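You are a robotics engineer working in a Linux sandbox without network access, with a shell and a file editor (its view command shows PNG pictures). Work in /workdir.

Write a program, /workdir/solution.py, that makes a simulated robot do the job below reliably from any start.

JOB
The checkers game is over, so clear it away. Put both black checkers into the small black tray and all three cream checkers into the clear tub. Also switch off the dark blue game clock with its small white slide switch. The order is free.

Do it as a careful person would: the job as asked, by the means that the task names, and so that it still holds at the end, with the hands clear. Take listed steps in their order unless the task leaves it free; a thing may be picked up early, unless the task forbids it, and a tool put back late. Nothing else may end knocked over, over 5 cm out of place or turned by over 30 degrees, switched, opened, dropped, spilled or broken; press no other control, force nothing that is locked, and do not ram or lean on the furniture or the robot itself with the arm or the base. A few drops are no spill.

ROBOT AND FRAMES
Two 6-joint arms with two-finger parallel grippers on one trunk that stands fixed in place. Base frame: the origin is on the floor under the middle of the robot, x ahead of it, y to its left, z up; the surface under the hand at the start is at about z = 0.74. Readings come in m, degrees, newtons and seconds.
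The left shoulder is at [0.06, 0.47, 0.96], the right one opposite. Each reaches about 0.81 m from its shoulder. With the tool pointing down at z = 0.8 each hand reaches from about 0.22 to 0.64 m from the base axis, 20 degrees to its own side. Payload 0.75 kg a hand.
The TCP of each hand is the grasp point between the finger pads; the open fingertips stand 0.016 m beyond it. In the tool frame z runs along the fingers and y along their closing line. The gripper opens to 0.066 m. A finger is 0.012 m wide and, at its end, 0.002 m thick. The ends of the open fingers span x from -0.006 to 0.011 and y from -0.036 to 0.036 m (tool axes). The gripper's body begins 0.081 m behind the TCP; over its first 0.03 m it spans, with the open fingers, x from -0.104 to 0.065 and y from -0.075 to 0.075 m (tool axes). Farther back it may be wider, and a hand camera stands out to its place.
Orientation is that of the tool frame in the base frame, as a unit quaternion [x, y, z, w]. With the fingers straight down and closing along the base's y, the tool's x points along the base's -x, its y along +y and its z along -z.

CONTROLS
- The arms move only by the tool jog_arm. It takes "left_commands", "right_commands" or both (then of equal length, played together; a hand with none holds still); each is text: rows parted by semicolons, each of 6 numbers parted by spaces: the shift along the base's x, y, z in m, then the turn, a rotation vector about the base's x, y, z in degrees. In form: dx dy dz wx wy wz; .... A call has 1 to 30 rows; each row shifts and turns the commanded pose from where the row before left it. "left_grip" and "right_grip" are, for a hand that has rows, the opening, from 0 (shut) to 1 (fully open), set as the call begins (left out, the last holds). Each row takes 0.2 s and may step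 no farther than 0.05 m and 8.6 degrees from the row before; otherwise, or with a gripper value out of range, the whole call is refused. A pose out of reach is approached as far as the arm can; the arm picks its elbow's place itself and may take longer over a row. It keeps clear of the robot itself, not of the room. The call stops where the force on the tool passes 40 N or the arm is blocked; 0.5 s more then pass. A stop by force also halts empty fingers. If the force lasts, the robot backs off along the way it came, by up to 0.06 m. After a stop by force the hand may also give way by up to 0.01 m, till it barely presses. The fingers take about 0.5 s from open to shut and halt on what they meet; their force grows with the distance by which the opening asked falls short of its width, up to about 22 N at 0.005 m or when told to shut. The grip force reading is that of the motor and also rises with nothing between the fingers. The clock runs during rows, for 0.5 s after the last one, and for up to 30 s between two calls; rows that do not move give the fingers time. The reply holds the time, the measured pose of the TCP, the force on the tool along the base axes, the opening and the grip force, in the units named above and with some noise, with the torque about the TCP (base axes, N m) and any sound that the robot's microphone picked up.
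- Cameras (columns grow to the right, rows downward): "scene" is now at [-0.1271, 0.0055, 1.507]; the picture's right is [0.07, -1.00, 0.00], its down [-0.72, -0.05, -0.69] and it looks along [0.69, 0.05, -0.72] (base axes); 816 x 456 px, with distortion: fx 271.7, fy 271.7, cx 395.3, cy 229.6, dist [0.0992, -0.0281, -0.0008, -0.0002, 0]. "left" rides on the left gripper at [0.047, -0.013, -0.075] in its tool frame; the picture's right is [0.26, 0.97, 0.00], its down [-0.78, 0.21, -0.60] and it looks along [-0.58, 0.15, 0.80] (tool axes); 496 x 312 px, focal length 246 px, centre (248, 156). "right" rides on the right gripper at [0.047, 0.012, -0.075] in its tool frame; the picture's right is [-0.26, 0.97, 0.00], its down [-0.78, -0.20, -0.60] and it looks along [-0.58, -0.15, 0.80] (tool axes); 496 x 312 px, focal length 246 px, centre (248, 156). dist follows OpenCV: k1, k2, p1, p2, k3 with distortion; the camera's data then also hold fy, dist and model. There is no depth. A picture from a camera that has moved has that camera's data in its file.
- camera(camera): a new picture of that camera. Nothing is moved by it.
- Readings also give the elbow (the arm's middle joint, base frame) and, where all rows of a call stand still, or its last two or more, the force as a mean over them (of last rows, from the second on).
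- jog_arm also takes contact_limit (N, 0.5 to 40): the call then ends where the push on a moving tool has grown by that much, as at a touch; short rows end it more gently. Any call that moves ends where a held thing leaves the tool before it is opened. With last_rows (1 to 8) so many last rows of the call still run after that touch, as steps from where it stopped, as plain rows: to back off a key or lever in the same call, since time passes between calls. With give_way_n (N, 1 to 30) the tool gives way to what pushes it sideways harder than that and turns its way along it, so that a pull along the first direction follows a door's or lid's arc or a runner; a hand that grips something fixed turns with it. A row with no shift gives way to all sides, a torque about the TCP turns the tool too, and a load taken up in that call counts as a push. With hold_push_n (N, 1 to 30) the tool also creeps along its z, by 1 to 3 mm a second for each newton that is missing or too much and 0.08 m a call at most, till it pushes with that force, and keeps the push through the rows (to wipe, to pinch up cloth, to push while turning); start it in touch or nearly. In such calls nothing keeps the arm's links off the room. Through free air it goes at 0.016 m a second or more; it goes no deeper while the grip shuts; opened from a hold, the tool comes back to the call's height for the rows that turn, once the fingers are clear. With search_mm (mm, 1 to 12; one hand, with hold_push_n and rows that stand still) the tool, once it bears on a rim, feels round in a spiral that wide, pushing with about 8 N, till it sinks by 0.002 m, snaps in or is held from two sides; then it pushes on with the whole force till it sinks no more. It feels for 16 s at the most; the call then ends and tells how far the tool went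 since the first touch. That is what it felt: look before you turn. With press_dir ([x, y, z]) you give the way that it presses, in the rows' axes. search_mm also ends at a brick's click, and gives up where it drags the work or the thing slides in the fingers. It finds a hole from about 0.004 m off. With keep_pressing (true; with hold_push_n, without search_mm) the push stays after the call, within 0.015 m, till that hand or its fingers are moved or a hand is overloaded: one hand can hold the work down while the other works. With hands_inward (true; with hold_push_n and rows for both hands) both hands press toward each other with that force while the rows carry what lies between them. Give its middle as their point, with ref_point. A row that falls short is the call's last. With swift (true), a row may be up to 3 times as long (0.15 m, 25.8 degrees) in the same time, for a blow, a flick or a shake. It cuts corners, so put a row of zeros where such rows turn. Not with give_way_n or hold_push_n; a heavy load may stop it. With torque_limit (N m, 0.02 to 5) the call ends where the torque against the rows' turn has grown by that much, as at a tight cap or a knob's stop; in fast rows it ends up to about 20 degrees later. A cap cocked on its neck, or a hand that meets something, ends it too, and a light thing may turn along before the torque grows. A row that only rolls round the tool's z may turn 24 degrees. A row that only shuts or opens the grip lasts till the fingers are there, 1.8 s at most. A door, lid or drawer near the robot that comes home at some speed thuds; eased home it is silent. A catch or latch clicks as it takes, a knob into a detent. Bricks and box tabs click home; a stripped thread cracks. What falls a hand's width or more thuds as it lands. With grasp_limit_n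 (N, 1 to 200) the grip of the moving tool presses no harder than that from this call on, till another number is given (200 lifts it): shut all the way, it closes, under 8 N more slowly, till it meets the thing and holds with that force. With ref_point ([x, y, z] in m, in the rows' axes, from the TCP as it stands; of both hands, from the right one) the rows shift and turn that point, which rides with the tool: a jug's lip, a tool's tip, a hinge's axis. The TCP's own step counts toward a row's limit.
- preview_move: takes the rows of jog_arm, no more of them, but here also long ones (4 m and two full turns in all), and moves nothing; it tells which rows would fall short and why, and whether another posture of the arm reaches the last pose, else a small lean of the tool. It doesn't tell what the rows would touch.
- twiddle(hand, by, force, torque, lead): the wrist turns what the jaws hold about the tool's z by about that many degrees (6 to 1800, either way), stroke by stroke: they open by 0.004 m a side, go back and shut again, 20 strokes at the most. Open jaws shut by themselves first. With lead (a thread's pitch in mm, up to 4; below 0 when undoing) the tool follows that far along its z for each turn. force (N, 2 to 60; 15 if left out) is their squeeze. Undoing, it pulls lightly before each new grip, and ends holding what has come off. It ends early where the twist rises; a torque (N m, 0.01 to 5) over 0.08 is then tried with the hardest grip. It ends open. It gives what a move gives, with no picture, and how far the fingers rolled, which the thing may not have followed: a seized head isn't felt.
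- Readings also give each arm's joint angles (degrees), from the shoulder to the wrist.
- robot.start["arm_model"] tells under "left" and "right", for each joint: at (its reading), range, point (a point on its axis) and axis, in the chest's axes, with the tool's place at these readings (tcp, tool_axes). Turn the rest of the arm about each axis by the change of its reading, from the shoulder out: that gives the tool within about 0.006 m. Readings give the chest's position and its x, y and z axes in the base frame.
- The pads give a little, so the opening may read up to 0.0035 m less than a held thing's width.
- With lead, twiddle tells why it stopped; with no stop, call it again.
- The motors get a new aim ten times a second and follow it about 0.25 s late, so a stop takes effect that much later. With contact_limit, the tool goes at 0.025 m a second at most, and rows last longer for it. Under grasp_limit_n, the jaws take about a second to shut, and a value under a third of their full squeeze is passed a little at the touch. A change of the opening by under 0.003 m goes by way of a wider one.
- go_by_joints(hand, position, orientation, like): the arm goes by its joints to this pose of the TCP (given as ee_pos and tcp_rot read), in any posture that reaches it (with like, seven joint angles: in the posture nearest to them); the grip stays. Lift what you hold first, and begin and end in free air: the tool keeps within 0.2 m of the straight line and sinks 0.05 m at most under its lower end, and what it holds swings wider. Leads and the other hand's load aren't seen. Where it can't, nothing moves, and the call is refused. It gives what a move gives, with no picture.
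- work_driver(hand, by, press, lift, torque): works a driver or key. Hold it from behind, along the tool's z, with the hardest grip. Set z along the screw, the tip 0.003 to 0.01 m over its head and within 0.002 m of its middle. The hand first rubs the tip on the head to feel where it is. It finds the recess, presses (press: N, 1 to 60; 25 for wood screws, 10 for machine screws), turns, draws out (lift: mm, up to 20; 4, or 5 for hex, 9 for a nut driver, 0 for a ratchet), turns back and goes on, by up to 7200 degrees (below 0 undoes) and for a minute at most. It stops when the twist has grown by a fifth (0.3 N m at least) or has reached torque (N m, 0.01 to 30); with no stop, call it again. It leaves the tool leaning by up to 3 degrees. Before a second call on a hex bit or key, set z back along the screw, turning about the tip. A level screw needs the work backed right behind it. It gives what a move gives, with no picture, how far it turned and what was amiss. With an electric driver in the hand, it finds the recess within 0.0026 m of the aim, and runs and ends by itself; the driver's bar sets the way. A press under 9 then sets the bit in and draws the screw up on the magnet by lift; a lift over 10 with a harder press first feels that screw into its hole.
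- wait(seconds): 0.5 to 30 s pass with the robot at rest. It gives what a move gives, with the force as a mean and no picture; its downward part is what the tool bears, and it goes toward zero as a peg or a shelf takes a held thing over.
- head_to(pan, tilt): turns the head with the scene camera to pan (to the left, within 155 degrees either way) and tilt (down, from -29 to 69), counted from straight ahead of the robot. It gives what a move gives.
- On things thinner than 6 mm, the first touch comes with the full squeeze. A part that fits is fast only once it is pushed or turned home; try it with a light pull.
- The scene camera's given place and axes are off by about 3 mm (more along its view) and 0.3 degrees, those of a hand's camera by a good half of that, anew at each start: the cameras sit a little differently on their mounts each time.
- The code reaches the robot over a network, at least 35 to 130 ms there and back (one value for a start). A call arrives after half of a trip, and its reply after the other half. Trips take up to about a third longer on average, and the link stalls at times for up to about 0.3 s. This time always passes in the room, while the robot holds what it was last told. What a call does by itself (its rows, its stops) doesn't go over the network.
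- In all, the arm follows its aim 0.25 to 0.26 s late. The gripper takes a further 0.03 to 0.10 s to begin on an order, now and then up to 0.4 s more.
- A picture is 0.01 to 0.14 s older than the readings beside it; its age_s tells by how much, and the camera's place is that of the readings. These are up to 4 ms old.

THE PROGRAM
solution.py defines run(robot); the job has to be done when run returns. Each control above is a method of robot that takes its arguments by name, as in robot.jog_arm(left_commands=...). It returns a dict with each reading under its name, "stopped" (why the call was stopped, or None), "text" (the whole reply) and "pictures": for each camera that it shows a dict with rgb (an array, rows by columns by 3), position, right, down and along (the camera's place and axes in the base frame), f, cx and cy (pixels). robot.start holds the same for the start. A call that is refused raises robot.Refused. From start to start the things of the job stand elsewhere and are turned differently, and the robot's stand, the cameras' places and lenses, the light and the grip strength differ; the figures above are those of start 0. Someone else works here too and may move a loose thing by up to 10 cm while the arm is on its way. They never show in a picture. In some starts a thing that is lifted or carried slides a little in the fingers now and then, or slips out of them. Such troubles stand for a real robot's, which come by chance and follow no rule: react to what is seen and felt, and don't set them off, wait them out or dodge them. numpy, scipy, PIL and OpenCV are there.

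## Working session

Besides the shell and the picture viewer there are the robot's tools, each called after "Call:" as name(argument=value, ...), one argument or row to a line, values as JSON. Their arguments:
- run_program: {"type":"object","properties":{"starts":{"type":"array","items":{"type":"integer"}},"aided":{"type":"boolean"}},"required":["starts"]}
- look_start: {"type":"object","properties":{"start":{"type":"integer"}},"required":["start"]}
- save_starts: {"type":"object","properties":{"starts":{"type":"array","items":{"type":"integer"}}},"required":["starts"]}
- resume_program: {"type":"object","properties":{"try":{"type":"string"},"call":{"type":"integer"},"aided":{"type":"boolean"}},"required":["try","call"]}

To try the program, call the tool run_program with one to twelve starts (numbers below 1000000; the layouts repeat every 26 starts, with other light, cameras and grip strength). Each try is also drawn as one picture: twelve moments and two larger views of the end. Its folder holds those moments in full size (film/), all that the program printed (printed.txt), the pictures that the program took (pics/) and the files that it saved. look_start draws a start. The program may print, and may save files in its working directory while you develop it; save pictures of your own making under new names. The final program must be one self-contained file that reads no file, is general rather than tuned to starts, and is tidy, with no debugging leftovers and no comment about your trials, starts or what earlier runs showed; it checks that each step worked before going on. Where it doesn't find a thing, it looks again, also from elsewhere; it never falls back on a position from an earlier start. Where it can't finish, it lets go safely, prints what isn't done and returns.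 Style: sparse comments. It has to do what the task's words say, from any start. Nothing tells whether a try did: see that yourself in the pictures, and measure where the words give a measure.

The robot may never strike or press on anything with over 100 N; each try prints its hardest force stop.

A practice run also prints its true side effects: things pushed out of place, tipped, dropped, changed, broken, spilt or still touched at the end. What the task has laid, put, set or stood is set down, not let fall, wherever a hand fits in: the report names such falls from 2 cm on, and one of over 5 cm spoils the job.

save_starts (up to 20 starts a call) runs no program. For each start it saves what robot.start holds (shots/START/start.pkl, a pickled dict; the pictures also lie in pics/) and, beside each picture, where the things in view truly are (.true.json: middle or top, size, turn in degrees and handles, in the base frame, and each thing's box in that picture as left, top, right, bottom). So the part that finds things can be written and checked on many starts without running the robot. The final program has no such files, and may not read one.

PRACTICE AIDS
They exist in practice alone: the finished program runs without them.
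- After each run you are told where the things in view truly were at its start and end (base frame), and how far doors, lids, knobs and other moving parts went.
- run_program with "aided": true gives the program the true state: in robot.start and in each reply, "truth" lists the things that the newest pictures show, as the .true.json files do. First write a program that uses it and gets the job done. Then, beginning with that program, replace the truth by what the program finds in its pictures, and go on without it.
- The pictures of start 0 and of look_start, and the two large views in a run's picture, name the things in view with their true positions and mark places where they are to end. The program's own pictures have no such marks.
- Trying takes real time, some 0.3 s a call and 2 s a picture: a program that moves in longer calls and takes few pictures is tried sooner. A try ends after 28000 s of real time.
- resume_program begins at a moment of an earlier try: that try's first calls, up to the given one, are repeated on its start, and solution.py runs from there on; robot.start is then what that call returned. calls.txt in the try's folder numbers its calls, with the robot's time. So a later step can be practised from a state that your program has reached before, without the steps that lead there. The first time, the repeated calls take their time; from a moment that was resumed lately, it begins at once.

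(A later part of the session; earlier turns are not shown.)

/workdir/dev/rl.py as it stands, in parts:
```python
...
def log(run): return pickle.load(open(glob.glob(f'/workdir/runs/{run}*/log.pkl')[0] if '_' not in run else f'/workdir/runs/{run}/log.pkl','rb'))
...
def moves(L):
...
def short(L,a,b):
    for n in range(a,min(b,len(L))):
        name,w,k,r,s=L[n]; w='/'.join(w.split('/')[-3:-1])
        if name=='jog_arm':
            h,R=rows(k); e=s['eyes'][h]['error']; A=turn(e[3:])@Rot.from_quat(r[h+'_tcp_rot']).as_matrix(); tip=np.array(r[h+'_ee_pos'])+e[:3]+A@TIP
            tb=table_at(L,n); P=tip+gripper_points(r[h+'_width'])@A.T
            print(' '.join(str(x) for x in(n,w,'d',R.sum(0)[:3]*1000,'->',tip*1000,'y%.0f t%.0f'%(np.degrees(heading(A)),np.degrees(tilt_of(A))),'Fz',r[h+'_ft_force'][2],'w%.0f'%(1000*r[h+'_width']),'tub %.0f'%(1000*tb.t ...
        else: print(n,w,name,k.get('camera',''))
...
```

```bash
cd /workdir && python - <<'E'
import sys; sys.path.insert(0,'dev')
from rl import *
L=log('019_start28')
print([(n,L[n][1].split('/')[-3][:6]) for n in range(255,475) if L[n][0]=='camera' and 'sight' in L[n][1]])
short(L,262,276)
L=log('019_start33'); short(L,199,216); print(); short(L,386,404); print(moves(L))
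E
```

```text
[(266, 'pick'), (270, 'pick'), (274, 'pick'), (297, 'pick'), (302, 'pick'), (306, 'pick'), (381, 'pick'), (385, 'pick'), (389, 'pick'), (464, 'pick'), (468, 'pick'), (472, 'pick')]
262 rise/step d [-3.6 3.4 68.5] -> [483.7 5.5 829.6] y-90 t15 Fz -7.1 w27 tub 36 
263 carry/lay camera left
264 move/step d [-122.6 30.2 2.2] -> [360.4 36.9 842.3] y-6 t6 Fz -5.6 w32 tub 40 
265 pick/check camera scene
266 pick/sight camera left
267 lower/step d [ -3.3 -0.7 -67.9] -> [357.1 34. 798.9] y-6 t5 Fz 5.4 w32 tub -47 
268 lower/step d [ -0.4 2.7 -35. ] -> [354.8 35.8 765.1] y-6 t5 Fz 5.0 w32 tub -58 
269 lower/step d [ 1.6 1.1 -9.6] -> [356.6 37.6 753.6] y-6 t6 Fz 4.8 w32 tub -61 
270 pick/sight camera left
271 lower/step d [ 0.5 -0.5 -12.9] -> [356.4 38.1 743.2] y-6 t6 Fz 10.0 w31 tub -72 
272 lower/step d [ 0.7 -1. -5.1] -> [356.3 37.4 743.1] y-7 t6 Fz 16.4 w30 tub -72 
273 lower/step d [0. 0. 5.] -> [356.3 37.3 743.1] y-7 t6 Fz 13.5 w30 tub -72 
274 pick/sight camera left
275 attempt/withdraw wait 
199 move/step d [-107.8 96.3 -99.5] -> [468.7 188.4 791.1] y-34 t1 Fz -7.6 w32 tub -231 
200 move/step d [ 3.7 -1. 17. ] -> [471.1 189.3 804.3] y-35 t1 Fz -8.8 w32 tub 4 
201 pick/check camera scene
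202 pick/sight camera left
203 lower/step d [ 0.6 -3.4 -25.8] -> [477.9 181.8 801.8] y-34 t3 Fz 4.5 w32 tub 1 
204 lower/step d [ 0. 0. 23.2] -> [470.4 187.3 802.8] y-34 t1 Fz -9.2 w32 tub 3 
205 pick/sight camera left
206 lower/step d [ 1.4 -1.6 -32.2] -> [480.9 179.9 795.7] y-34 t3 Fz 6.0 w32 tub -223 
207 lower/step d [ 0. 0. 24.9] -> [472.3 185.8 795.5] y-34 t1 Fz -7.7 w32 tub -228 
208 pick/sight camera left
209 pick/grip d [ 1.3 -0.9 5.3] -> [473.9 184.7 799.2] y-34 t1 Fz -7.4 w0 tub -212 
210 attempt/withdraw wait 
211 let_go/grip d [ 1.2 -0.9 5.3] -> [475.7 183.4 805. ] y-34 t2 Fz -6.7 w27 tub 5 
212 park/rise d [ 4.4 -3. 19.6] -> [481. 179.3 825.1] y-34 t4 Fz -7.7 w27 tub 24 
213 rise/step d [-4.7 3.7 24.8] -> [475. 184.1 849.3] y-34 t2 Fz -9.1 w27 tub 49 
214 move/step d [-204. 367.5 170.6] -> [ 279. 543.4 1037.3] y-0 t1 Fz -8.9 w66 tub 237 
215 experiment/attempt head_to 

386 move/step d [ 20.8 -227.5 0.5] -> [421.3 -65.2 843.9] y-78 t21 Fz -0.9 w20 tub 48 
387 lay/check camera scene
388 lower/step d [ -3.8 1.1 -21.6] -> [418.3 -65.5 824.6] y-78 t20 Fz 2.8 w20 tub 32 
389 lay/check camera scene
390 lower/step d [ -1.1 1.2 -34.1] -> [416.5 -63.2 790.1] y-78 t20 Fz 2.3 w20 tub 21 
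391 lower/step d [ 0.6 -0.8 -24.8] -> [415.7 -62.1 763.2] y-78 t19 Fz 4.8 w20 tub 11 
392 lower/step d [ 1.2 -1.9 -4.6] -> [418.9 -66.6 763.6] y-78 t21 Fz 4.0 w20 tub 13 
393 lower/step d [0. 0. 5.1] -> [418.2 -65.8 763. ] y-78 t20 Fz 0.9 w20 tub 12 
394 attempt/withdraw wait 
395 travel/rise d [ 3.9 -5.8 24.7] -> [417.7 -65.1 763.4] y-78 t20 Fz -6.4 w20 tub 13 
396 travel/rise d [ 1.9 -2.9 12.3] -> [418.4 -67. 768.9] y-78 t20 Fz -8.3 w20 tub 15 
397 rise/step d [-0.4 1.2 63.1] -> [420.6 -70.7 832.5] y-78 t21 Fz -8.7 w20 tub 36 
398 move/step d [-22.4 233.5 -0.7] -> [395.4 160.5 852.6] y-42 t2 Fz -4.7 w20 tub 52 
399 lower/step d [ -1.8 6. -68.8] -> [395. 165.9 802.7] y-42 t3 Fz 5.3 w20 tub 2 
400 lower/step d [ -1.4 1. -31.3] -> [392.1 170. 767.8] y-42 t3 Fz 2.9 w20 tub -216 
401 lower/step d [ 1.3 -2.8 -5. ] -> [395.2 166.2 764.5] y-42 t3 Fz 5.7 w20 tub -214 
402 lower/step d [-1.6 0.7 -2.6] -> [394. 167.1 761.6] y-42 t3 Fz 3.9 w20 tub -215 
403 let_go/grip d [ 1.4 -1.3 4.8] -> [393.1 166.8 761. ] y-42 t2 Fz 1.6 w26 tub -217 
['board 20-34 [-3.  4.]', 'board 43-58 [2. 4.]', 'board 66-81 [3. 3.]', 'board 92-105 [5. 0.]', 'board 114-134 [ 2. -5.]', 'board 353-359 [0. 4.]', 'e tub 361-370 [-9.  3.]', 'board 492-498 [ 4. -1.]']
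```

```bash
cd /workdir; ls; wc -l src/*.py; cat src/e_hand.py
```

```text
dev
pics
runs
shots
solution.py
src
src_v1
src_v2
start0
  259 src/a_vision.py
   91 src/b_eye.py
  206 src/c_things.py
   62 src/d_checkers.py
  172 src/e_hand.py
  365 src/f_job.py
 1155 total


FULL_WIDTH = 0.066
WRIST = 0.2165
REACH = 0.585
DOWN = np.diag([-1.0, 1.0, -1.0])


def heading(axes):
    return np.arctan2(-axes[1, 0], -axes[0, 0])


def tool_axes(yaw, tilt=0.0, bearing=0.0):
    """The fingers point down, tilted towards `bearing`; at yaw 0 they close along the base's y."""
    return turn(tilt * np.array([np.sin(bearing), -np.cos(bearing), 0])) @ turn(UP * yaw) @ DOWN


def gripper_points(width):
    """Points all over the gripper's underside, counted from the fingertips."""
    parts = [grid(np.linspace(-0.104, 0.065, 18), np.linspace(-0.075, 0.075, 16), -0.081).reshape(-1, 3),
             grid(np.linspace(0.04, 0.066, 4), np.linspace(-0.03, 0.03, 7), -0.062).reshape(-1, 3)]
    for hull in finger_hulls(width):
        rings = np.linspace(hull[:4], hull[4:], 2 + int(np.ptp(hull[:, 2]) / 0.005))
        parts += [rings.reshape(-1, 3), ((rings + rings[:, [1, 3, 0, 2]]) / 2).reshape(-1, 3)]
    return np.concatenate(parts) - TIP


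class Hand:
    """One arm. Its poses are those of the point between the fingertips, corrected by its eye."""

    def __init__(self, robot, side):
        self.robot, self.side = robot, side
        self.shoulder = np.add(robot.start["chest position"], robot.start["arm_model"][side]["point"][1])
        self.note(robot.start)
        self.eye = Eye(robot.start["pictures"][side], self.read_position, self.read_axes)
        self.eye.calibrate(robot.start["pictures"][side], self.width)
        self.parked = self.lowered = False

    def note(self, reply):
        self.read_position = np.array(reply[self.side + "_ee_pos"])
        self.read_axes = Rotation.from_quat(reply[self.side + "_tcp_rot"]).as_matrix()
        self.elbow = np.array(reply[self.side + "_elbow"])
        self.width = reply[self.side + "_width"]

    @property
    def axes(self):
        return turn(self.eye.error[3:]) @ self.read_axes

    @property
    def tip(self):
        return self.read_position + self.eye.error[:3] + self.axes @ TIP

    @property
    def holding(self):
        return 0.012 < self.width < 0.0235

    def bearing(self, point):
        return np.arctan2(point[1] - self.shoulder[1], point[0] - self.shoulder[0])

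    def distance(self, point):
        return np.linalg.norm(point[:2] - self.shoulder[:2])

    def reaches(self, tip, axes):
        read_position = tip - axes @ TIP - self.eye.error[:3]
        wrist = read_position - (WRIST - TIP[2]) * axes[:, 2] @ turn(self.eye.error[3:])
        return np.linalg.norm(wrist - self.shoulder) <= REACH

    def steepest(self, tip, yaw, bearing):
        """The tool axes, tilted towards `bearing` no more than needed, with which the arm gets to `tip`."""
        for tilt in np.radians(np.arange(0, 45)):
            if self.reaches(tip, axes := tool_axes(yaw, tilt, bearing)):
                break
        return axes

    def jog(self, rows, width=None, **options):
        options[self.side + "_commands"] = "; ".join(" ".join(f"{value:.5f}" for value in row) for row in rows)
        if width is not None:
            options[self.side + "_grip"] = width / FULL_WIDTH
        reply = self.robot.jog_arm(**options)
        self.note(reply)
        if reply["stopped"]:
            raise Setback(f"the {self.side} arm was stopped: {reply['stopped']}")

    def lift(self, degrees):
        """A row that raises the arm by its shoulder alone, which has some 2 degrees of play after a descent."""
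        bearing = self.bearing(self.tip)
        vector = degrees * np.array([np.sin(bearing), -np.cos(bearing), 0])
        return [*np.cross(np.radians(vector), self.read_position - self.shoulder), *vector]

    def grip(self, width, rows=4, **options):
        self.jog([self.lift(0.6 * self.lowered)] + rows * [np.zeros(6)], width, **options)

    def step(self, tip, axes, stride=0.025, **options):
        """Command the straight move from the hand's pose to this one."""
        self.parked = False
        shift = (tip - axes @ TIP) - (self.tip - self.axes @ TIP)
        twist = UP * (heading(axes) - heading(self.axes))
        lean = turn_vector(axes @ (turn(twist) @ self.axes).T)
        angle = np.linalg.norm(twist) + np.linalg.norm(lean)
        count = min(28, 1 + int(max(np.linalg.norm(shift) / stride, angle / np.radians(7))))
        unread = turn(-self.eye.error[3:])
        turns = [unread @ turn(part * lean) @ turn(part * twist) for part in np.linspace(0, 1, count + 1)]
        rows = [[*shift / count, *np.degrees(turn_vector(after @ before.T))] for before, after in zip(turns, turns[1:])]
        self.jog(rows + [np.zeros(6)], **options)

    def move(self, tip, axes, within, **options):
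        """Go to a pose, and make up for what the soft joints leave undone. The hand may end a little too high."""
        self.lowered = False
        height = tip[2]
        for _ in range(4):
            self.step(np.array([*tip[:2], height]), axes, **options)
            if np.linalg.norm((tip - self.tip)[:2]) < within and -0.01 < self.tip[2] - tip[2] < 0.045:
                return
            height = np.clip(self.tip[2], tip[2], tip[2] + 0.025)
        if np.linalg.norm((tip - self.tip)[:2]) > 0.025:
            raise Setback(f"the {self.side} arm falls short")

    def rise(self, height):
        """The shoulder goes first, or the wrist would swing the fingertips across the ground."""
        start, axes = self.tip, self.axes
        for rows in (2, 1, 1):
            if self.lowered and self.tip[2] < min(height, start[2] + 0.006):
                self.jog(rows * [self.lift(1.1)] + [np.zeros(6)])
        self.lowered = False
        for _ in range(4):
            if self.tip[2] < height - 0.005:
                self.step(np.array([*start[:2], height]), axes, stride=0.015)

    def swung(self, tip):
        """The tool axes that put the fingertips over `tip` while the wrist stays above its spot."""
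        level = (tip - self.tip)[:2] / WRIST + self.axes[:2, 2]
        return turn(np.cross(self.axes[:, 2], [*level, -np.sqrt(1 - level @ level)])) @ self.axes

    def lower(self, goal, within, low_within):
        """Come down on a point in ever shorter steps. Stops, and returns True, where it touches something.

        The shoulder and elbow have much play, so they never turn back and the wrist does the aiming.
        """
        unfollowed = 0.0
        for _ in range(12):
            height = self.tip[2]
            above = height - goal[2]
            if above < low_within and np.linalg.norm((goal - self.tip)[:2]) < within:
                break
            drop = max(0.0, 0.75 * above, min(above, 0.002))
            tip = np.array([goal[0], goal[1], height - drop])
            self.step(tip, self.swung(tip), stride=max(0.004, drop / 4))
            self.lowered |= height - self.tip[2] > 0.003
            unfollowed = unfollowed + self.tip[2] - tip[2] if height - self.tip[2] < 0.3 * drop else 0.0
            if unfollowed > (0.0025 if self.lowered else 0.02):
                self.step(self.tip + unfollowed * UP, self.axes)
                return True
        return False

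    def look(self, thing, search=False):
        """A picture of the hand's camera, and whether the thing's edges in it gave the hand's true pose."""
        picture = self.robot.camera(camera=self.side)["pictures"][self.side]
        if self.width > 0.06:
            self.eye.calibrate(picture, self.width)
        view = self.eye.view(picture, self.width)
        located = (not search or self.eye.locate(view, thing, True)) and self.eye.locate(view, thing, False)
        return self.eye.corrected(view, self.eye.error), located

    def cover(self, view):
        """Mask the arm in the head camera's picture."""
        cube = np.array(list(itertools.product((-1, 1), repeat=3)))
        wrist = self.tip - WRIST * self.axes[:, 2]
        for start, end in ((self.shoulder, self.elbow), (self.elbow, wrist)):
            view.cover(np.r_[start + 0.045 * cube, end + 0.04 * cube], 1)
        body = cube * [0.087, 0.075, 0.05] + [-0.017, 0, -0.125]
        for hull in [body] + finger_hulls(self.width):
            view.cover(self.tip + (hull - TIP) @ self.axes.T, 3)
```

```bash
cd /workdir; cat src/f_job.py
```

```text
COUNTS = {"cream": 3, "black": 2}
PICK_WIDTH, RELEASE_WIDTH, SWITCH_WIDTH = 0.032, 0.027, 0.047
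SPACING = 0.028
PARKING = np.array([0.27, 0.55, 1.02])


def tilt_of(axes):
    return np.arcsin(np.linalg.norm(axes[:2, 2]))


def roomiest(hand, poses, points, support, obstacles):
    """Of the poses (tip, axes), the one that is low, upright and leaves the gripper's points room; and its cost."""
    best, least_cost = None, np.inf
    for tip, axes in poses:
        cost = 40 * (tip[2] - support.floor) + tilt_of(axes) + 0.1 * abs(heading(axes) - hand.bearing(tip))
        if cost < least_cost and hand.reaches(tip, axes):
            placed = tip + points @ axes.T
            room = np.array([thing.gap(placed, thing is support).min() for thing in obstacles])
            cost += np.exp(-room / 0.007).sum()
            if room.min() > -0.005 and cost < least_cost:
                best, least_cost = (tip, axes), cost
    return best, least_cost


def grasp_point(checker, axes):
    """Where the tips go so that their lowest part is level with the checker's side, just above the ground."""
    slope = axes[2, 0]
    return checker.place + 0.005 * np.clip(slope / 0.3, -1, 1) * axes[:, 0] * [1, 1, 0] + (0.002 + 0.005 * abs(slope)) * UP


class Job:
    def __init__(self, robot):
        self.robot = robot
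        self.hands = [Hand(robot, "left"), Hand(robot, "right")]
        self.table = Table(robot, self.hands)
        self.vessels = {"black": self.table.tray, "cream": self.table.tub}
        self.checkers = []
        self.carried = self.carried_axes = None
        self.trouble_spots, self.empty_places = [], []

    # Getting about

    def hand_for(self, place):
        """The hand in use, unless the place is too far for it."""
        return min(self.hands, key=lambda hand: max(0.68, hand.distance(place)) + 0.02 * hand.parked)

    def park(self, hand):
        if not hand.parked:
            hand.rise(0.85)
            hand.move(PARKING * [1, np.sign(hand.shoulder[1]), 1], tool_axes(0), 0.02, stride=0.035, width=FULL_WIDTH)
            hand.parked = True

    def travel(self, hand, tip, axes, within=0.008, **options):
        """Go to a pose by a way above the things."""
        height = self.table.clear_height(hand.tip, tip)
        hand.rise(height)
        hand.move(np.array([*tip[:2], max(tip[2], height)]), axes, within, **options)

    def overlook(self, hand, point, thing, height, search=False):
        """A view of `point` from above, and whether the edges of `thing` gave its true place."""
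        for other in self.hands:
            if other is not hand:
                self.park(other)
        yaw = hand.bearing(point) / 2
        tip = np.array([*point[:2] - 0.4 * height * np.array([np.cos(yaw), np.sin(yaw)]), TABLE + height])
        tip[:2] += (hand.shoulder - tip)[:2] * max(0, 1 - 0.65 / hand.distance(tip))
        self.travel(hand, tip, hand.steepest(tip, yaw, hand.bearing(tip)), 0.015, width=FULL_WIDTH)
        return hand.look(thing, search)

    def let_go(self, hand):
        """Open the fingers; a checker that they still hold is first laid back where it came from."""
        hand.note(self.robot.wait(seconds=0.5))
        if self.carried and hand.holding:
            place = self.carried.place
            self.travel(hand, place + 0.03 * UP, self.carried_axes)
            hand.lower(place + 0.003 * UP, 0.004, 0.0015)
        if hand.width < RELEASE_WIDTH - 0.002:
            hand.grip(RELEASE_WIDTH, grasp_limit_n=200)

    def withdraw(self):
        for hand in self.hands:
            if not hand.parked:
                self.let_go(hand)
                self.park(hand)
        self.carried = None

    def find_things(self, needed):
        missing = self.table.things
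        for pan, tilt in ((8, 52), (-12, 44), (28, 58)):
            self.robot.head_to(pan=pan, tilt=tilt)
            missing = self.table.find(missing)
            if not missing:
                return
        if any(thing in needed for thing in missing):
            raise Setback("can't see the " + " or the ".join(thing.name for thing in missing))

    # Finding the checkers

    def view_board(self, hand):
        board = self.table.board
        view, located = self.overlook(hand, board.middle() - [0.025, 0, 0], board, 0.19, search=True)
        if not located:
            raise Setback("the board isn't where it was")
        return view

    def ready(self, hand):
        """A hand that comes from its parking place first finds its true pose over the board."""
        if hand.parked:
            self.view_board(hand)
        return hand

    def note_checkers(self, view, support, centre, reach):
        """Add those in a view to the known checkers. Of more than there are, the plainest are kept."""
        found = [checker for colour in COUNTS for checker in find_checkers(view, support, colour, centre, reach)
                 if support is not self.table or support.bare_around(view, checker.place)]
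        for checker in found:
            checker.score *= 0.7 ** sum(checker.outside(place) < 0.005 for place in self.empty_places)
        if support in self.vessels.values():
            # The hand's pose is less sure here, so two views could count one checker twice.
            earlier = [checker for checker in self.checkers if checker.support is support]
            found = max(earlier, found, key=lambda checkers: sum(checker.score for checker in checkers))
            self.checkers = [checker for checker in self.checkers if checker not in earlier]
        candidates, self.checkers = self.checkers + found, []
        for checker in sorted(candidates, key=lambda checker: -checker.score):
            if len(self.of_colour(checker.colour)) < COUNTS[checker.colour] \
                    and all(other.outside(checker.place) > 0.003 for other in self.checkers):
                self.checkers.append(checker)

    def of_colour(self, colour):
        return [checker for checker in self.checkers if checker.colour == colour]

    def loose(self):
        return [checker for colour, vessel in self.vessels.items()
                for checker in self.of_colour(colour) if checker.support is not vessel]

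    def looks(self):
        """Where to look, in turn: what checkers would lie on, the middle of the view and the hand's height."""
        table, board = self.table, self.table.board
        yield [board], board.middle() + [-0.025, -0.06, 0], 0.19
        yield from (([vessel], vessel.middle(), 0.125) for vessel in self.vessels.values())
        yield [board], board.middle() + [-0.025, 0.06, 0], 0.19
        yield from (([board, table], spot + [0.04, 0, 0], 0.15) for spot in self.trouble_spots[:-3:-1])
        yield from (([vessel], vessel.middle() + [0.03, 0, 0], 0.15) for vessel in self.vessels.values())
        thirds = np.array([-0.083, 0, 0.083])
        close = to_base(board.pose, grid(thirds, thirds, TABLE).reshape(-1, 3)) + [0.04, 0, 0]
        yield from (([board, table], spot, 0.125) for spot in close)
        around = to_base(board.pose, rim(0.17, 0.22, 0.12, TABLE)) + [0.04, 0, 0]
        yield from (([table], spot, 0.17) for spot in around)

    def survey(self):
        board = self.table.board
        self.checkers = []
        self.note_checkers(self.view_board(self.hand_for(board.middle())), board, board.middle(), 0.14)
        for supports, spot, height in self.looks():
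            if sum(checker.score > 0.4 for checker in self.checkers) == sum(COUNTS.values()):
                return
            view, located = self.overlook(self.ready(self.hand_for(spot)), spot, board, height)
            for support in supports:
                if located or support is not board:
                    self.note_checkers(view, support, spot, height)

    # Moving the checkers

    def sight(self, hand, checker, reach):
        view, _ = hand.look(self.table.board)
        near = find_checkers(view, checker.support, checker.colour, checker.place, reach)
        if near:
            checker.spot = near[0].spot
        elif view.shows(view.project(checker.corners(0.004))).all() or hand.tip[2] < checker.place[2] + 0.03:
            self.empty_places.append(checker.place)
            raise Setback(f"the {checker.colour} checker isn't where it was")

    def grasp_pose(self, hand, checker):
        """The fingers may lean only about their closing line, so that both tips come equally low."""
        others = [other for other in self.checkers if other is not checker]
        yaws = hand.bearing(checker.place) + np.radians(np.arange(-100, 101, 10))
        choices = (tool_axes(yaw, tilt, yaw) for yaw in yaws for tilt in np.radians(np.arange(-24, 34, 3)))
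        poses = [(grasp_point(checker, axes) + 0.0005 * UP, axes) for axes in choices]
        return roomiest(hand, poses, gripper_points(PICK_WIDTH), checker.support, self.table.known + others)

    def vessel_spots(self, hand, checker, deep):
        """The checkers go in a row, set off to where the leaning fingers have room."""
        vessel = self.vessels[checker.colour]
        floor = np.array([*vessel.pose[:2], vessel.floor])
        lean = hand.steepest(floor, 0, hand.bearing(floor))[:, 2] @ turn(UP * vessel.pose[2])
        middle = 0.7 * (vessel.top[3] - vessel.floor) * lean[0]
        first = middle - SPACING * (COUNTS[checker.colour] - 1) / 2
        laid = [other.spot[0] for other in self.checkers if other.support is vessel]
        free = max(middle + np.linspace(-SPACING, SPACING, 29),
                   key=lambda x: min([SPACING] + [abs(x - other) for other in laid]) - 0.1 * abs(x - first))
        row, heights = ([free], [0.005, 0.009, 0.013, 0.017]) if deep else ([free, -0.02, 0, 0.02], [0.028, 0.04])
        spots = itertools.product(row, np.linspace(-0.016, 0.016, 9), vessel.floor + np.array(heights))
        return to_base(vessel.pose, np.array(list(spots)))

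    def relay_spots(self, checker):
        """A free square at which both hands get better than at the checker's place."""
        far = lambda place: max(hand.distance(place) for hand in self.hands)
        middles = (np.arange(8) - 3.5) * SQUARE
        spots = to_base(self.table.board.pose, grid(middles, middles, BOARD_TOP + 0.003).reshape(-1, 3))
        return sorted((spot for spot in spots if far(spot) < far(checker.place) - 0.03
                       and all(other.outside(spot) > 0.025 for other in self.checkers)), key=far)[:1]

    def release_pose(self, hand, target, spots):
        poses = []
        for tip in spots:
            axes = hand.steepest(tip, hand.bearing(tip), hand.bearing(tip))
            poses += [(tip, axes @ turn(UP * swing)) for swing in np.radians(np.arange(-98, 99, 7))]
        points = np.r_[gripper_points(RELEASE_WIDTH), rim(*3 * [CHECKER_RADIUS], 0.002)]
        return roomiest(hand, poses, points, target, self.table.known)

    def plan(self, checker, hands):
        """The best hand for a checker, where it takes it, its grasp and its release; None if there is no way.

        First choice is the floor of its vessel, then a square for the other hand, then as deep as a hand fits in.
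        """
        vessel, board = self.vessels[checker.colour], self.table.board
        grasps = [self.grasp_pose(hand, checker) for hand in hands]
        for target, deep in ((vessel, True), (board, True), (vessel, False)):
            best, least_cost = None, np.inf
            for hand, (grasp, grasp_cost) in zip(hands, grasps):
                if grasp:
                    spots = self.relay_spots(checker) if target is board else self.vessel_spots(hand, checker, deep)
                    release, release_cost = self.release_pose(hand, target, spots)
                    if (cost := grasp_cost + release_cost + 0.2 * hand.parked) < least_cost:
                        best, least_cost = (hand, target, grasp, release), cost
            if best:
                return best
        return None

    def pick(self, hand, checker, axes):
        self.travel(hand, checker.place + 0.05 * UP, axes, 0.006, width=PICK_WIDTH)
        self.table.check()
        self.sight(hand, checker, 0.018)
        if np.linalg.norm((checker.place - hand.tip)[:2]) > 0.007:
            hand.move(np.array([*checker.place[:2], hand.tip[2]]), axes, 0.005)
        hand.lower(grasp_point(checker, axes) + 0.01 * UP, 0.002, 0.004)
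        self.sight(hand, checker, 0.008)
        # The board is easily dragged, so the tips stay just above it. Elsewhere they feel for the ground.
        deeper = 0.006 * UP * (checker.support is not self.table.board)
        touched = hand.lower(grasp_point(checker, hand.axes) - deeper, 0.0015, 0.0007)
        self.sight(hand, checker, 0.008)
        if not touched:
            hand.lower(grasp_point(checker, hand.axes) - deeper, 0.002, 0.001)
        self.carried, self.carried_axes = checker, axes
        hand.grip(0)
        if not hand.holding:
            raise Setback(f"missed the {checker.colour} checker")

    def lay(self, hand, checker, target, spot, axes):
        self.travel(hand, to_base(target.pose, spot), axes, 0.012, stride=0.02)
        self.table.check(target)
        for _ in range(4):
            tip = to_base(target.pose, spot)
            hand.lower(np.array([*tip[:2], target.top[3] + 0.015]), 0.008, 0.015)
            self.table.check()
            if np.linalg.norm(to_base(target.pose, spot) - tip) < 0.004:
                break
        hand.lower(tip + 0.022 * UP, 0.004, 0.02)
        hand.lower(tip, 0.003, 0.0015)
        if not hand.holding:
            raise Setback(f"the {checker.colour} checker has slipped out")
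        if hand.tip[2] > max(target.floor + 0.017, tip[2] + 0.004):
            raise Setback("something is in the way of the fingers")
        hand.grip(RELEASE_WIDTH)
        if hand.holding:
            hand.grip(0)
            raise Setback("the fingers have no room to open")
        hand.rise(target.top[3] + 0.026)
        laid = find_checkers(hand.look(self.table.board)[0], target, checker.colour, tip, 0.015)
        if not laid:
            raise Setback(f"the {checker.colour} checker doesn't show in the {target.name}")
        self.checkers[self.checkers.index(checker)] = laid[0]

    def carry(self, checker):
        plan = self.plan(checker, self.hands)
        if plan and plan[0].parked:
            plan = self.plan(checker, [self.ready(plan[0])])
        if not plan:
            print(f"No hand gets at a {checker.colour} checker.")
            return
        hand, target, (_, grasp_axes), (tip, release_axes) = plan
        spot = to_thing(target.pose, tip)
        try:
            self.pick(hand, checker, grasp_axes)
            self.lay(hand, checker, target, spot, release_axes)
        except Setback:
            self.trouble_spots.append(hand.tip)
            raise

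    def clear_checkers(self):
        """Put away those that are still out. True once a fresh look shows all in their places."""
        self.survey()
        loose = self.loose()
        for checker in loose:
            self.carry(checker)
        if len(self.checkers) < sum(COUNTS.values()):
            raise Setback("not all checkers show")
        return not loose

    # The switch

    def knob_offset(self, view):
        """Where along the clock's y the white knob stands."""
        ys = np.arange(-0.076, -0.04, 0.0005)
        strip = grid(KNOB_ON[0] + np.linspace(-0.003, 0.003, 7), ys, 0.767)
        colours, seen = view.flatten(to_base(self.table.clock.pose, strip))
        brightness = np.convolve((colours.min(2) * seen).mean(0), np.ones(19) / 19, "same")
        return ys[np.argmax(brightness)]

    def is_off(self, hand):
        clock = self.table.clock
        view, located = self.overlook(hand, clock.middle(), clock, 0.15, search=True)
        if not located:
            raise Setback("the clock isn't where it was")
        return self.knob_offset(view) > KNOB_OFF[1] - 0.0017

    def sight_clock(self, hand):
        if not hand.look(self.table.clock)[1]:
            raise Setback("lost sight of the clock")

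    def switch_off(self):
        """The fingers close on the knob's off position, so that the outer one slides it there."""
        clock = self.table.clock
        goal = to_base(clock.pose, np.array([KNOB_OFF[0], KNOB_OFF[1] + 0.002, DECK + 0.003]))
        hand = min(self.hands, key=lambda hand: hand.distance(goal))
        if self.is_off(hand):
            return True
        axes = hand.steepest(goal, clock.pose[2], clock.pose[2])
        for height in (0.09, 0.055):
            hand.move(goal + height * UP, axes, 0.004, width=SWITCH_WIDTH)
            self.sight_clock(hand)
        hand.lower(goal + 0.014 * UP, 0.001, 0.003)
        self.sight_clock(hand)
        hand.lower(goal, 0.001, 0.001)
        if np.linalg.norm(goal - hand.tip) > 0.004:
            raise Setback("the fingers aren't round the switch")
        hand.grip(0, rows=12, grasp_limit_n=6)
        hand.grip(0.034, grasp_limit_n=200)
        return self.is_off(hand)

    def attempt(self, task, needed, tries):
        for _ in range(tries):
            try:
                self.withdraw()
                self.find_things(needed)
                if task():
                    return True
            except (Setback, self.robot.Refused) as setback:
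                print(f"Looking again: {setback}")
        return False


def run(robot):
    job = Job(robot)
    table = job.table
    if not job.attempt(job.switch_off, [table.clock], 5):
        print("Not done: the clock may still be on.")
    if not job.attempt(job.clear_checkers, [table.board, table.tray, table.tub], 12):
        print("Not done: not all checkers were seen in their places.")
    try:
        job.withdraw()
    except (Setback, robot.Refused) as setback:
        print(f"Not done: the hands aren't drawn back, since {setback}")
```

```bash
cd /workdir; cat src/a_vision.py src/b_eye.py
```

```text
"""Put the checkers away (black: tray, cream: tub) and switch the game clock off.

The head camera finds the things by their edges. Close up, each hand finds its own true pose from the
edges of the board or the clock, since the arm's readings are off by several degrees.
"""
import copy
import itertools

import cv2
import numpy as np
from scipy.ndimage import map_coordinates
from scipy.spatial.transform import Rotation

TABLE = 0.74
BOARD_TOP, SQUARE, BOARD_HALF = 0.758, 0.02775, 0.125
CHECKER_RADIUS, CHECKER_HEIGHT = 0.0105, 0.0055
DECK = 0.758
KNOB_ON, KNOB_OFF = np.array([-0.035, -0.064]), np.array([-0.035, -0.052])
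UP = np.array([0.0, 0.0, 1.0])


class Setback(Exception):
    """A step didn't come out as it should."""


def turn(vector):
    return Rotation.from_rotvec(vector).as_matrix()


def turn_vector(matrix):
    return Rotation.from_matrix(matrix).as_rotvec()


def to_base(pose, points):
    """Points of a thing that stands at pose (x, y, yaw), in the base frame."""
    return points @ turn(UP * pose[2]).T + [pose[0], pose[1], 0]


def to_thing(pose, points):
    return (points - np.array([pose[0], pose[1], 0])) @ turn(UP * pose[2])


def grid(xs, ys, z):
    x, y = np.meshgrid(xs, ys, indexing="ij")
    return np.stack([x, y, np.full_like(x, z)], -1)


def sample(image, uv):
    return map_coordinates(image, [uv[..., 1], uv[..., 0]], order=1, mode="nearest")


class View:
    """A picture with its camera. `clear` marks the pixels that the robot doesn't cover."""

    def __init__(self, picture):
        self.rgb = np.asarray(picture["rgb"], np.float32)
        self.grey = cv2.GaussianBlur(self.rgb.mean(2), (0, 0), 0.7)
        self.white = np.quantile(self.grey[::3, ::3], 0.93)
        self.clear = np.ones(self.grey.shape, np.uint8)
        self.position = np.array(picture["position"], float)
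        self.axes = np.array([picture["right"], picture["down"], picture["along"]], float).T
        self.focal = np.array([picture["f"], picture.get("fy", picture["f"])])
        self.centre = np.array([picture["cx"], picture["cy"]])
        self.dist = picture.get("dist")

    def placed(self, position, axes):
        view = copy.copy(self)
        view.position, view.axes = position, axes
        return view

    def project(self, points):
        local = (points - self.position) @ self.axes
        xy = np.clip(local[..., :2] / np.maximum(local[..., 2:], 1e-3), -20, 20)
        if self.dist is not None:
            k1, k2, p1, p2, k3 = self.dist
            x, y = xy[..., 0], xy[..., 1]
            r2 = np.minimum(x * x + y * y, 3.0)
            gain = 1 + r2 * (k1 + r2 * (k2 + r2 * k3))
            xy = np.stack([x * gain + 2 * p1 * x * y + p2 * (r2 + 2 * x * x),
                           y * gain + 2 * p2 * x * y + p1 * (r2 + 2 * y * y)], -1)
        return xy * self.focal + self.centre

    def shows(self, uv):
        rows, columns = self.clear.shape
        u, v = np.rint(uv[..., 0]).astype(int), np.rint(uv[..., 1]).astype(int)
        inside = (u > 1) & (v > 1) & (u < columns - 2) & (v < rows - 2)
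        return inside & (self.clear[np.clip(v, 0, rows - 1), np.clip(u, 0, columns - 1)] > 0)

    def cover(self, points, margin):
        hull = cv2.convexHull(np.rint(self.project(points)).astype(np.int32))
        cv2.fillConvexPoly(self.clear, hull, 0)
        cv2.polylines(self.clear, [hull], True, 0, 2 * margin)

    def at_height(self, points, z):
        """Where the lines of sight to these points pass a height."""
        return points + (points - self.position) * (points[..., 2:] - z) / (self.position[2] - points[..., 2:])

    def flatten(self, points):
        """The colours at a grid of points, and which of them can be seen."""
        uv = self.project(points).astype(np.float32)
        colours = cv2.remap(self.rgb, uv[..., 0], uv[..., 1], cv2.INTER_CUBIC, borderMode=cv2.BORDER_REPLICATE)
        return np.maximum(colours, 0), self.shows(uv)


class Edges:
    """Samples of a thing's edges. Seen from above, the brighter side lies to the left of each one's way."""

    def __init__(self, spacing):
        self.spacing = spacing
        self.points, self.ways, self.faces = np.zeros((3, 0, 3))

    def line(self, start, end, face=UP):
        """`face` is the side from which this edge shows."""
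        start, end = np.array(start, float), np.array(end, float)
        length = np.linalg.norm(end - start)
        count = max(1, round(length / self.spacing))
        self.points = np.r_[self.points, start + np.outer((np.arange(count) + 0.5) / count, end - start)]
        self.ways = np.r_[self.ways, np.tile((end - start) / length, (count, 1))]
        self.faces = np.r_[self.faces, np.tile(face, (count, 1))]

    def patch(self, near, far, right, left):
        """A bright rectangle; near and far are (x, z)."""
        corners = [(near[0], right, near[1]), (far[0], right, far[1]),
                   (far[0], left, far[1]), (near[0], left, near[1])]
        for k in range(4):
            self.line(corners[k - 1], corners[k])

    def body(self, top, foot, see_through=False):
        """The outline of a body darker than the table, from its top and foot rims (anticlockwise)."""
        for k in range(len(top)):
            outward = np.cross(top[k] - top[k - 1], top[k] - foot[k])
            self.line(top[k], top[k - 1], -outward)
            self.line(foot[k], foot[k - 1], outward)
            if see_through:
                self.line(top[k - 1], top[k], outward)

    def seen_from(self, eye):
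        shown = np.sum(self.faces * (eye - self.points), 1) > 0
        return self.points[shown], self.ways[shown]


def rim(half_x, half_y, radius, z):
    """A rectangle with round corners, anticlockwise."""
    corners = []
    for k, (sx, sy) in enumerate([(1, 1), (-1, 1), (-1, -1), (1, -1)]):
        for angle in np.pi / 2 * (k + np.array([0, 0.5, 1] if radius else [0])):
            corners.append([sx * (half_x - radius) + radius * np.cos(angle),
                            sy * (half_y - radius) + radius * np.sin(angle), z])
    return np.array(corners)


def board_edges(outline):
    edges = Edges(0.005)
    for i, j in itertools.product(range(8), repeat=2):
        if (i + j) % 2:
            corners = rim(SQUARE / 2, SQUARE / 2, 0, BOARD_TOP) + [(i - 3.5) * SQUARE, (j - 3.5) * SQUARE, 0]
            for k in range(4):
                way = corners[k] - corners[k - 1]
                edges.line(corners[k - 1] + 0.15 * way, corners[k] - 0.15 * way)
    if outline:
        edges.body(rim(BOARD_HALF, BOARD_HALF, 0, 0.7595), rim(0.1245, 0.1245, 0, 0.745))
    return edges


def clock_edges():
    edges = Edges(0.004)
    for right, left in ((-0.0688, -0.0057), (0.0057, 0.0688)):
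        edges.patch((-0.0118, 0.7689), (0.0006, 0.7879), right, left)
    for y in (-0.006, 0.026, 0.058):
        edges.patch((-0.0448, 0.763), (-0.0292, 0.763), y - 0.0114, y + 0.0114)
    front, half, foot, deck = -0.0536, 0.0797, 0.7434, 0.7572
    profile = [(front, deck), (-0.0174, deck), (0.0044, 0.7913), (0.03, 0.7913)]
    for side in (-1, 1):
        for (x0, z0), (x1, z1) in zip(profile, profile[1:]):
            edges.line(*[(x0, side * half, z0), (x1, side * half, z1)][::side], face=(0, -side, 0))
        edges.line(*[(front, side * half, foot), (-front, side * half, foot)][::side], face=(0, side, 0))
    edges.line((front, -half, deck), (front, half, deck), face=(1, 0, 0))
    edges.line((front, -half, foot), (front, half, foot), face=(-1, 0, 0))
    edges.line((-0.018, -0.075, deck), (-0.018, 0.075, deck))
    return edges


def vessel_edges(top, foot, see_through):
    edges = Edges(0.005)
    edges.body(rim(*top), rim(*foot), see_through)
    return edges


def edge_normals(view, points, ways):
    """Pixels of edge samples and their unit normals, towards the bright side."""
    uv = view.project(points)
    way = view.project(points + 1e-4 * ways) - uv
    way /= np.linalg.norm(way, axis=-1, keepdims=True) + 1e-12
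    return uv, np.stack([way[..., 1], -way[..., 0]], -1)


def find_edges(view, uv, normal, reach, contrast):
    """How far along its normal each edge really lies, and whether it was found."""
    steps = np.arange(-reach - 1, reach + 1.01, 0.5)
    profile = sample(view.grey, uv[:, None] + steps[:, None] * normal[:, None])
    rise = profile[:, 2:] - profile[:, :-2]
    rows = np.arange(len(uv))
    peak = 1 + np.argmax(rise[:, 1:-1] * (1 - 0.3 * np.abs(steps[2:-2]) / reach), 1)
    before, top, after = (rise[rows, peak + k] for k in (-1, 0, 1))
    bend = np.minimum(before - 2 * top + after, -1e-6)
    offset = steps[1 + peak] + 0.5 * np.clip(0.5 * (before - after) / bend, -1, 1)
    found = (top > contrast * (profile[rows, peak + 1] + 20)) & (np.abs(offset) < reach)
    return offset, found & view.shows(uv + offset[:, None] * normal)


def fit_edges(arrange, start, spread, reaches, contrast=0.06):
    """Fit the parameters from which arrange() gives (view, points, ways), near `start` as `spread` allows.

    Returns them, the number of edge samples that fit and their share of those in sight.
    """
    x = np.array(start, float)
    fits = in_sight = 0
    for reach in reaches:
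        view, points, ways = arrange(x)
        uv, normal = edge_normals(view, points, ways)
        offset, found = find_edges(view, uv, normal, reach, contrast)
        slopes = []
        for nudge in np.diag(spread) * 1e-3:
            view, points, _ = arrange(x + nudge)
            slopes.append(np.sum((view.project(points) - uv) * normal, 1) * 1e3)
        slopes = np.array(slopes).T
        step = np.zeros(len(x))
        for scale in np.array([0.6, 0.4, 0.25, 0.25]) * reach:
            weighted = slopes.T * found / (1 + ((offset - slopes @ step) / scale) ** 2) ** 2
            step = np.linalg.solve(weighted @ slopes + 9 * np.eye(len(x)),
                                   weighted @ offset - 9 * (x - start) / spread)
        x += step * spread
        fits, in_sight = np.sum(found & (np.abs(offset - slopes @ step) < 1)), view.shows(uv).sum()
    return x, fits, fits / max(in_sight, 1)


def search_table(view, edges, yaws, area, softness):
    """Poses in `area` (x from, to, y from, to) at which the edges match the head camera's picture, best first."""
    cell, half = 0.0025, 72
    xs, ys = (np.arange(low - half * cell, high + half * cell, cell) for low, high in (area[:2], area[2:]))
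    eye = view.position - [xs.mean(), ys.mean(), 0]
    level_of = lambda points: np.rint((points[:, 2] - TABLE) / 0.0063).astype(int)
    layers = {}
    for level in set(level_of(edges.points)):
        colours, seen = view.flatten(grid(xs, ys, edges.points[level_of(edges.points) == level, 2].mean()))
        slope = np.array(np.gradient(cv2.GaussianBlur(np.log(colours.mean(2) + 20), (0, 0), 1)))
        layers[level] = (slope * seen / (np.hypot(*slope) + softness)).astype(np.float32)
    matches = []
    for yaw in yaws:
        spin = turn(UP * yaw)
        points, ways = (part @ spin.T for part in edges.seen_from(eye @ spin))
        cells = np.rint(points[:, :2] / cell).astype(int) + half
        score = np.zeros((len(xs) - 2 * half, len(ys) - 2 * half), np.float32)
        for level, (i, j), (way_x, way_y, _) in zip(level_of(points), cells, ways):
            window = layers[level][:, i:i + score.shape[0], j:j + score.shape[1]]
            score += np.float32(way_x) * window[1] - np.float32(way_y) * window[0]
        peaks = np.argwhere((score == cv2.dilate(score, np.ones((15, 15)))) & (score > 0.2 * len(points)))
        matches += [(score[i, j] / len(points), xs[i + half], ys[j + half], yaw) for i, j in peaks]
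    return [np.array(match[1:]) for match in sorted(matches, reverse=True)[:300]]


# A finger in the tool frame, y counted outward from its pad.
TIP = np.array([0.0036, 0.0, 0.0165])
FINGER_OUTLINE = np.array([[0.0132, 0.0166, -0.0115], [0.0088, 0.0002, 0.0165],
                           [-0.0015, 0.0, 0.0165], [-0.0114, 0.0028, -0.0115]])
FINGER_SECTIONS = [(0.0165, -0.0015, 0.0088, 0.0, 0.002), (-0.0315, -0.019, 0.0165, 0.003, 0.022),
                   (-0.037, -0.021, 0.019, 0.003, 0.022), (-0.045, -0.024, 0.028, 0.003, 0.022),
                   (-0.062, -0.022, 0.026, 0.003, 0.022)]


def finger_hulls(width):
    """Corners of the convex pieces of both fingers."""
    rings = [np.array([[x, y, z] for x in (back, front) for y in (inner, outer)])
             for z, back, front, inner, outer in FINGER_SECTIONS]
    return [(np.r_[lower, upper] + [0, width / 2, 0]) * [1, side, 1]
            for side in (-1, 1) for lower, upper in zip(rings, rings[1:])]


class Eye:
    """A hand's camera, and what it has shown of the error in the hand's readings."""

    def __init__(self, picture, position, axes):
        view = View(picture)
        self.given_place = (view.position - position) @ axes
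        self.place = self.given_place
        self.lens = Rotation.from_matrix(axes.T @ view.axes).as_matrix()
        self.calibration_fits = 0
        self.error = np.zeros(6)

    def calibrate(self, picture, width):
        """Find where the camera sits on its mount from the fingertips in its picture."""
        edges = Edges(0.002)
        for side in (-1, 1):
            outline = ((FINGER_OUTLINE + [0, width / 2, 0]) * [1, side, 1])[::-side]
            for start, end in zip(outline, outline[1:]):
                edges.line(start, end)
        view = View(picture)
        arrange = lambda x: (view.placed(self.given_place + x, self.lens), edges.points, edges.ways)
        shift, fits, _ = max((fit_edges(arrange, np.zeros(3), np.full(3, 0.005), reaches, 0.15)
                              for reaches in ([16, 10, 5, 3, 2], [8, 5, 3, 2])), key=lambda fit: fit[1])
        if fits >= max(30, self.calibration_fits):
            self.place, self.calibration_fits = self.given_place + shift, fits

    def view(self, picture, width):
        view = View(picture)
        view.tool_axes = view.axes @ self.lens.T
        view.tool_position = view.position - view.tool_axes @ self.given_place
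        in_tool = view.placed(self.place, self.lens)
        for hull in finger_hulls(width):
            in_tool.cover(hull, 3)
        return view

    def corrected(self, view, error):
        axes = turn(error[3:]) @ view.tool_axes
        return view.placed(view.tool_position + error[:3] + axes @ self.place, axes @ self.lens)

    def guesses(self, view, points, ways):
        """The errors, up to 9 degrees round the present one, with which the edges match best."""
        slope = np.array(np.gradient(cv2.GaussianBlur(np.log(view.grey + 20), (0, 0), 2.5)))
        slope *= view.clear / (np.hypot(*slope) + 0.02)
        normal = edge_normals(view, points, ways)[1]
        leans, twists = np.radians(np.arange(-9, 9.1, 0.9)), np.radians(np.arange(-10, 10.1, 2))
        ranked = []
        for change in itertools.product(leans, leans, twists):
            error = self.error + np.r_[0, 0, 0, change]
            uv = self.corrected(view, error).project(points)
            seen = view.shows(uv)
            u, v = np.rint(uv[seen]).astype(int).T
            ranked.append((np.sum(slope[1, v, u] * normal[seen, 0] + slope[0, v, u] * normal[seen, 1]), error))
        best = []
        for _, error in sorted(ranked, key=lambda entry: -entry[0])[:300]:
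            if all(np.linalg.norm(error - other) > np.radians(2.5) for other in best):
                best.append(error)
        return best[:8]

    def locate(self, view, thing, search):
        """Find the error from a thing's edges; False if they don't fit."""
        view = self.corrected(view, self.error)
        points, ways = (thing.edges if search else thing.sharp_edges).seen_from(to_thing(thing.pose, view.position))
        points, ways = to_base(thing.pose, points), ways @ turn(UP * thing.pose[2]).T
        arrange = lambda x: (self.corrected(view, x), points, ways)
        spread = np.array([0.02, 0.02, 0.01, 0.06, 0.06, 0.06] if search else [0.004] * 3 + [0.015] * 3)
        starts = self.guesses(view, points, ways) if search else [self.error]
        error, fits, share = max((fit_edges(arrange, start, spread, reaches) for start in starts
                                  for reaches in ([16, 10, 6, 3, 2], [6, 4, 3, 2])), key=lambda fit: fit[1] * fit[2])
        self.last = fits, share
        if fits < 40 or share < thing.least_share - 0.1:
            return False
        self.error = error
        return True
```

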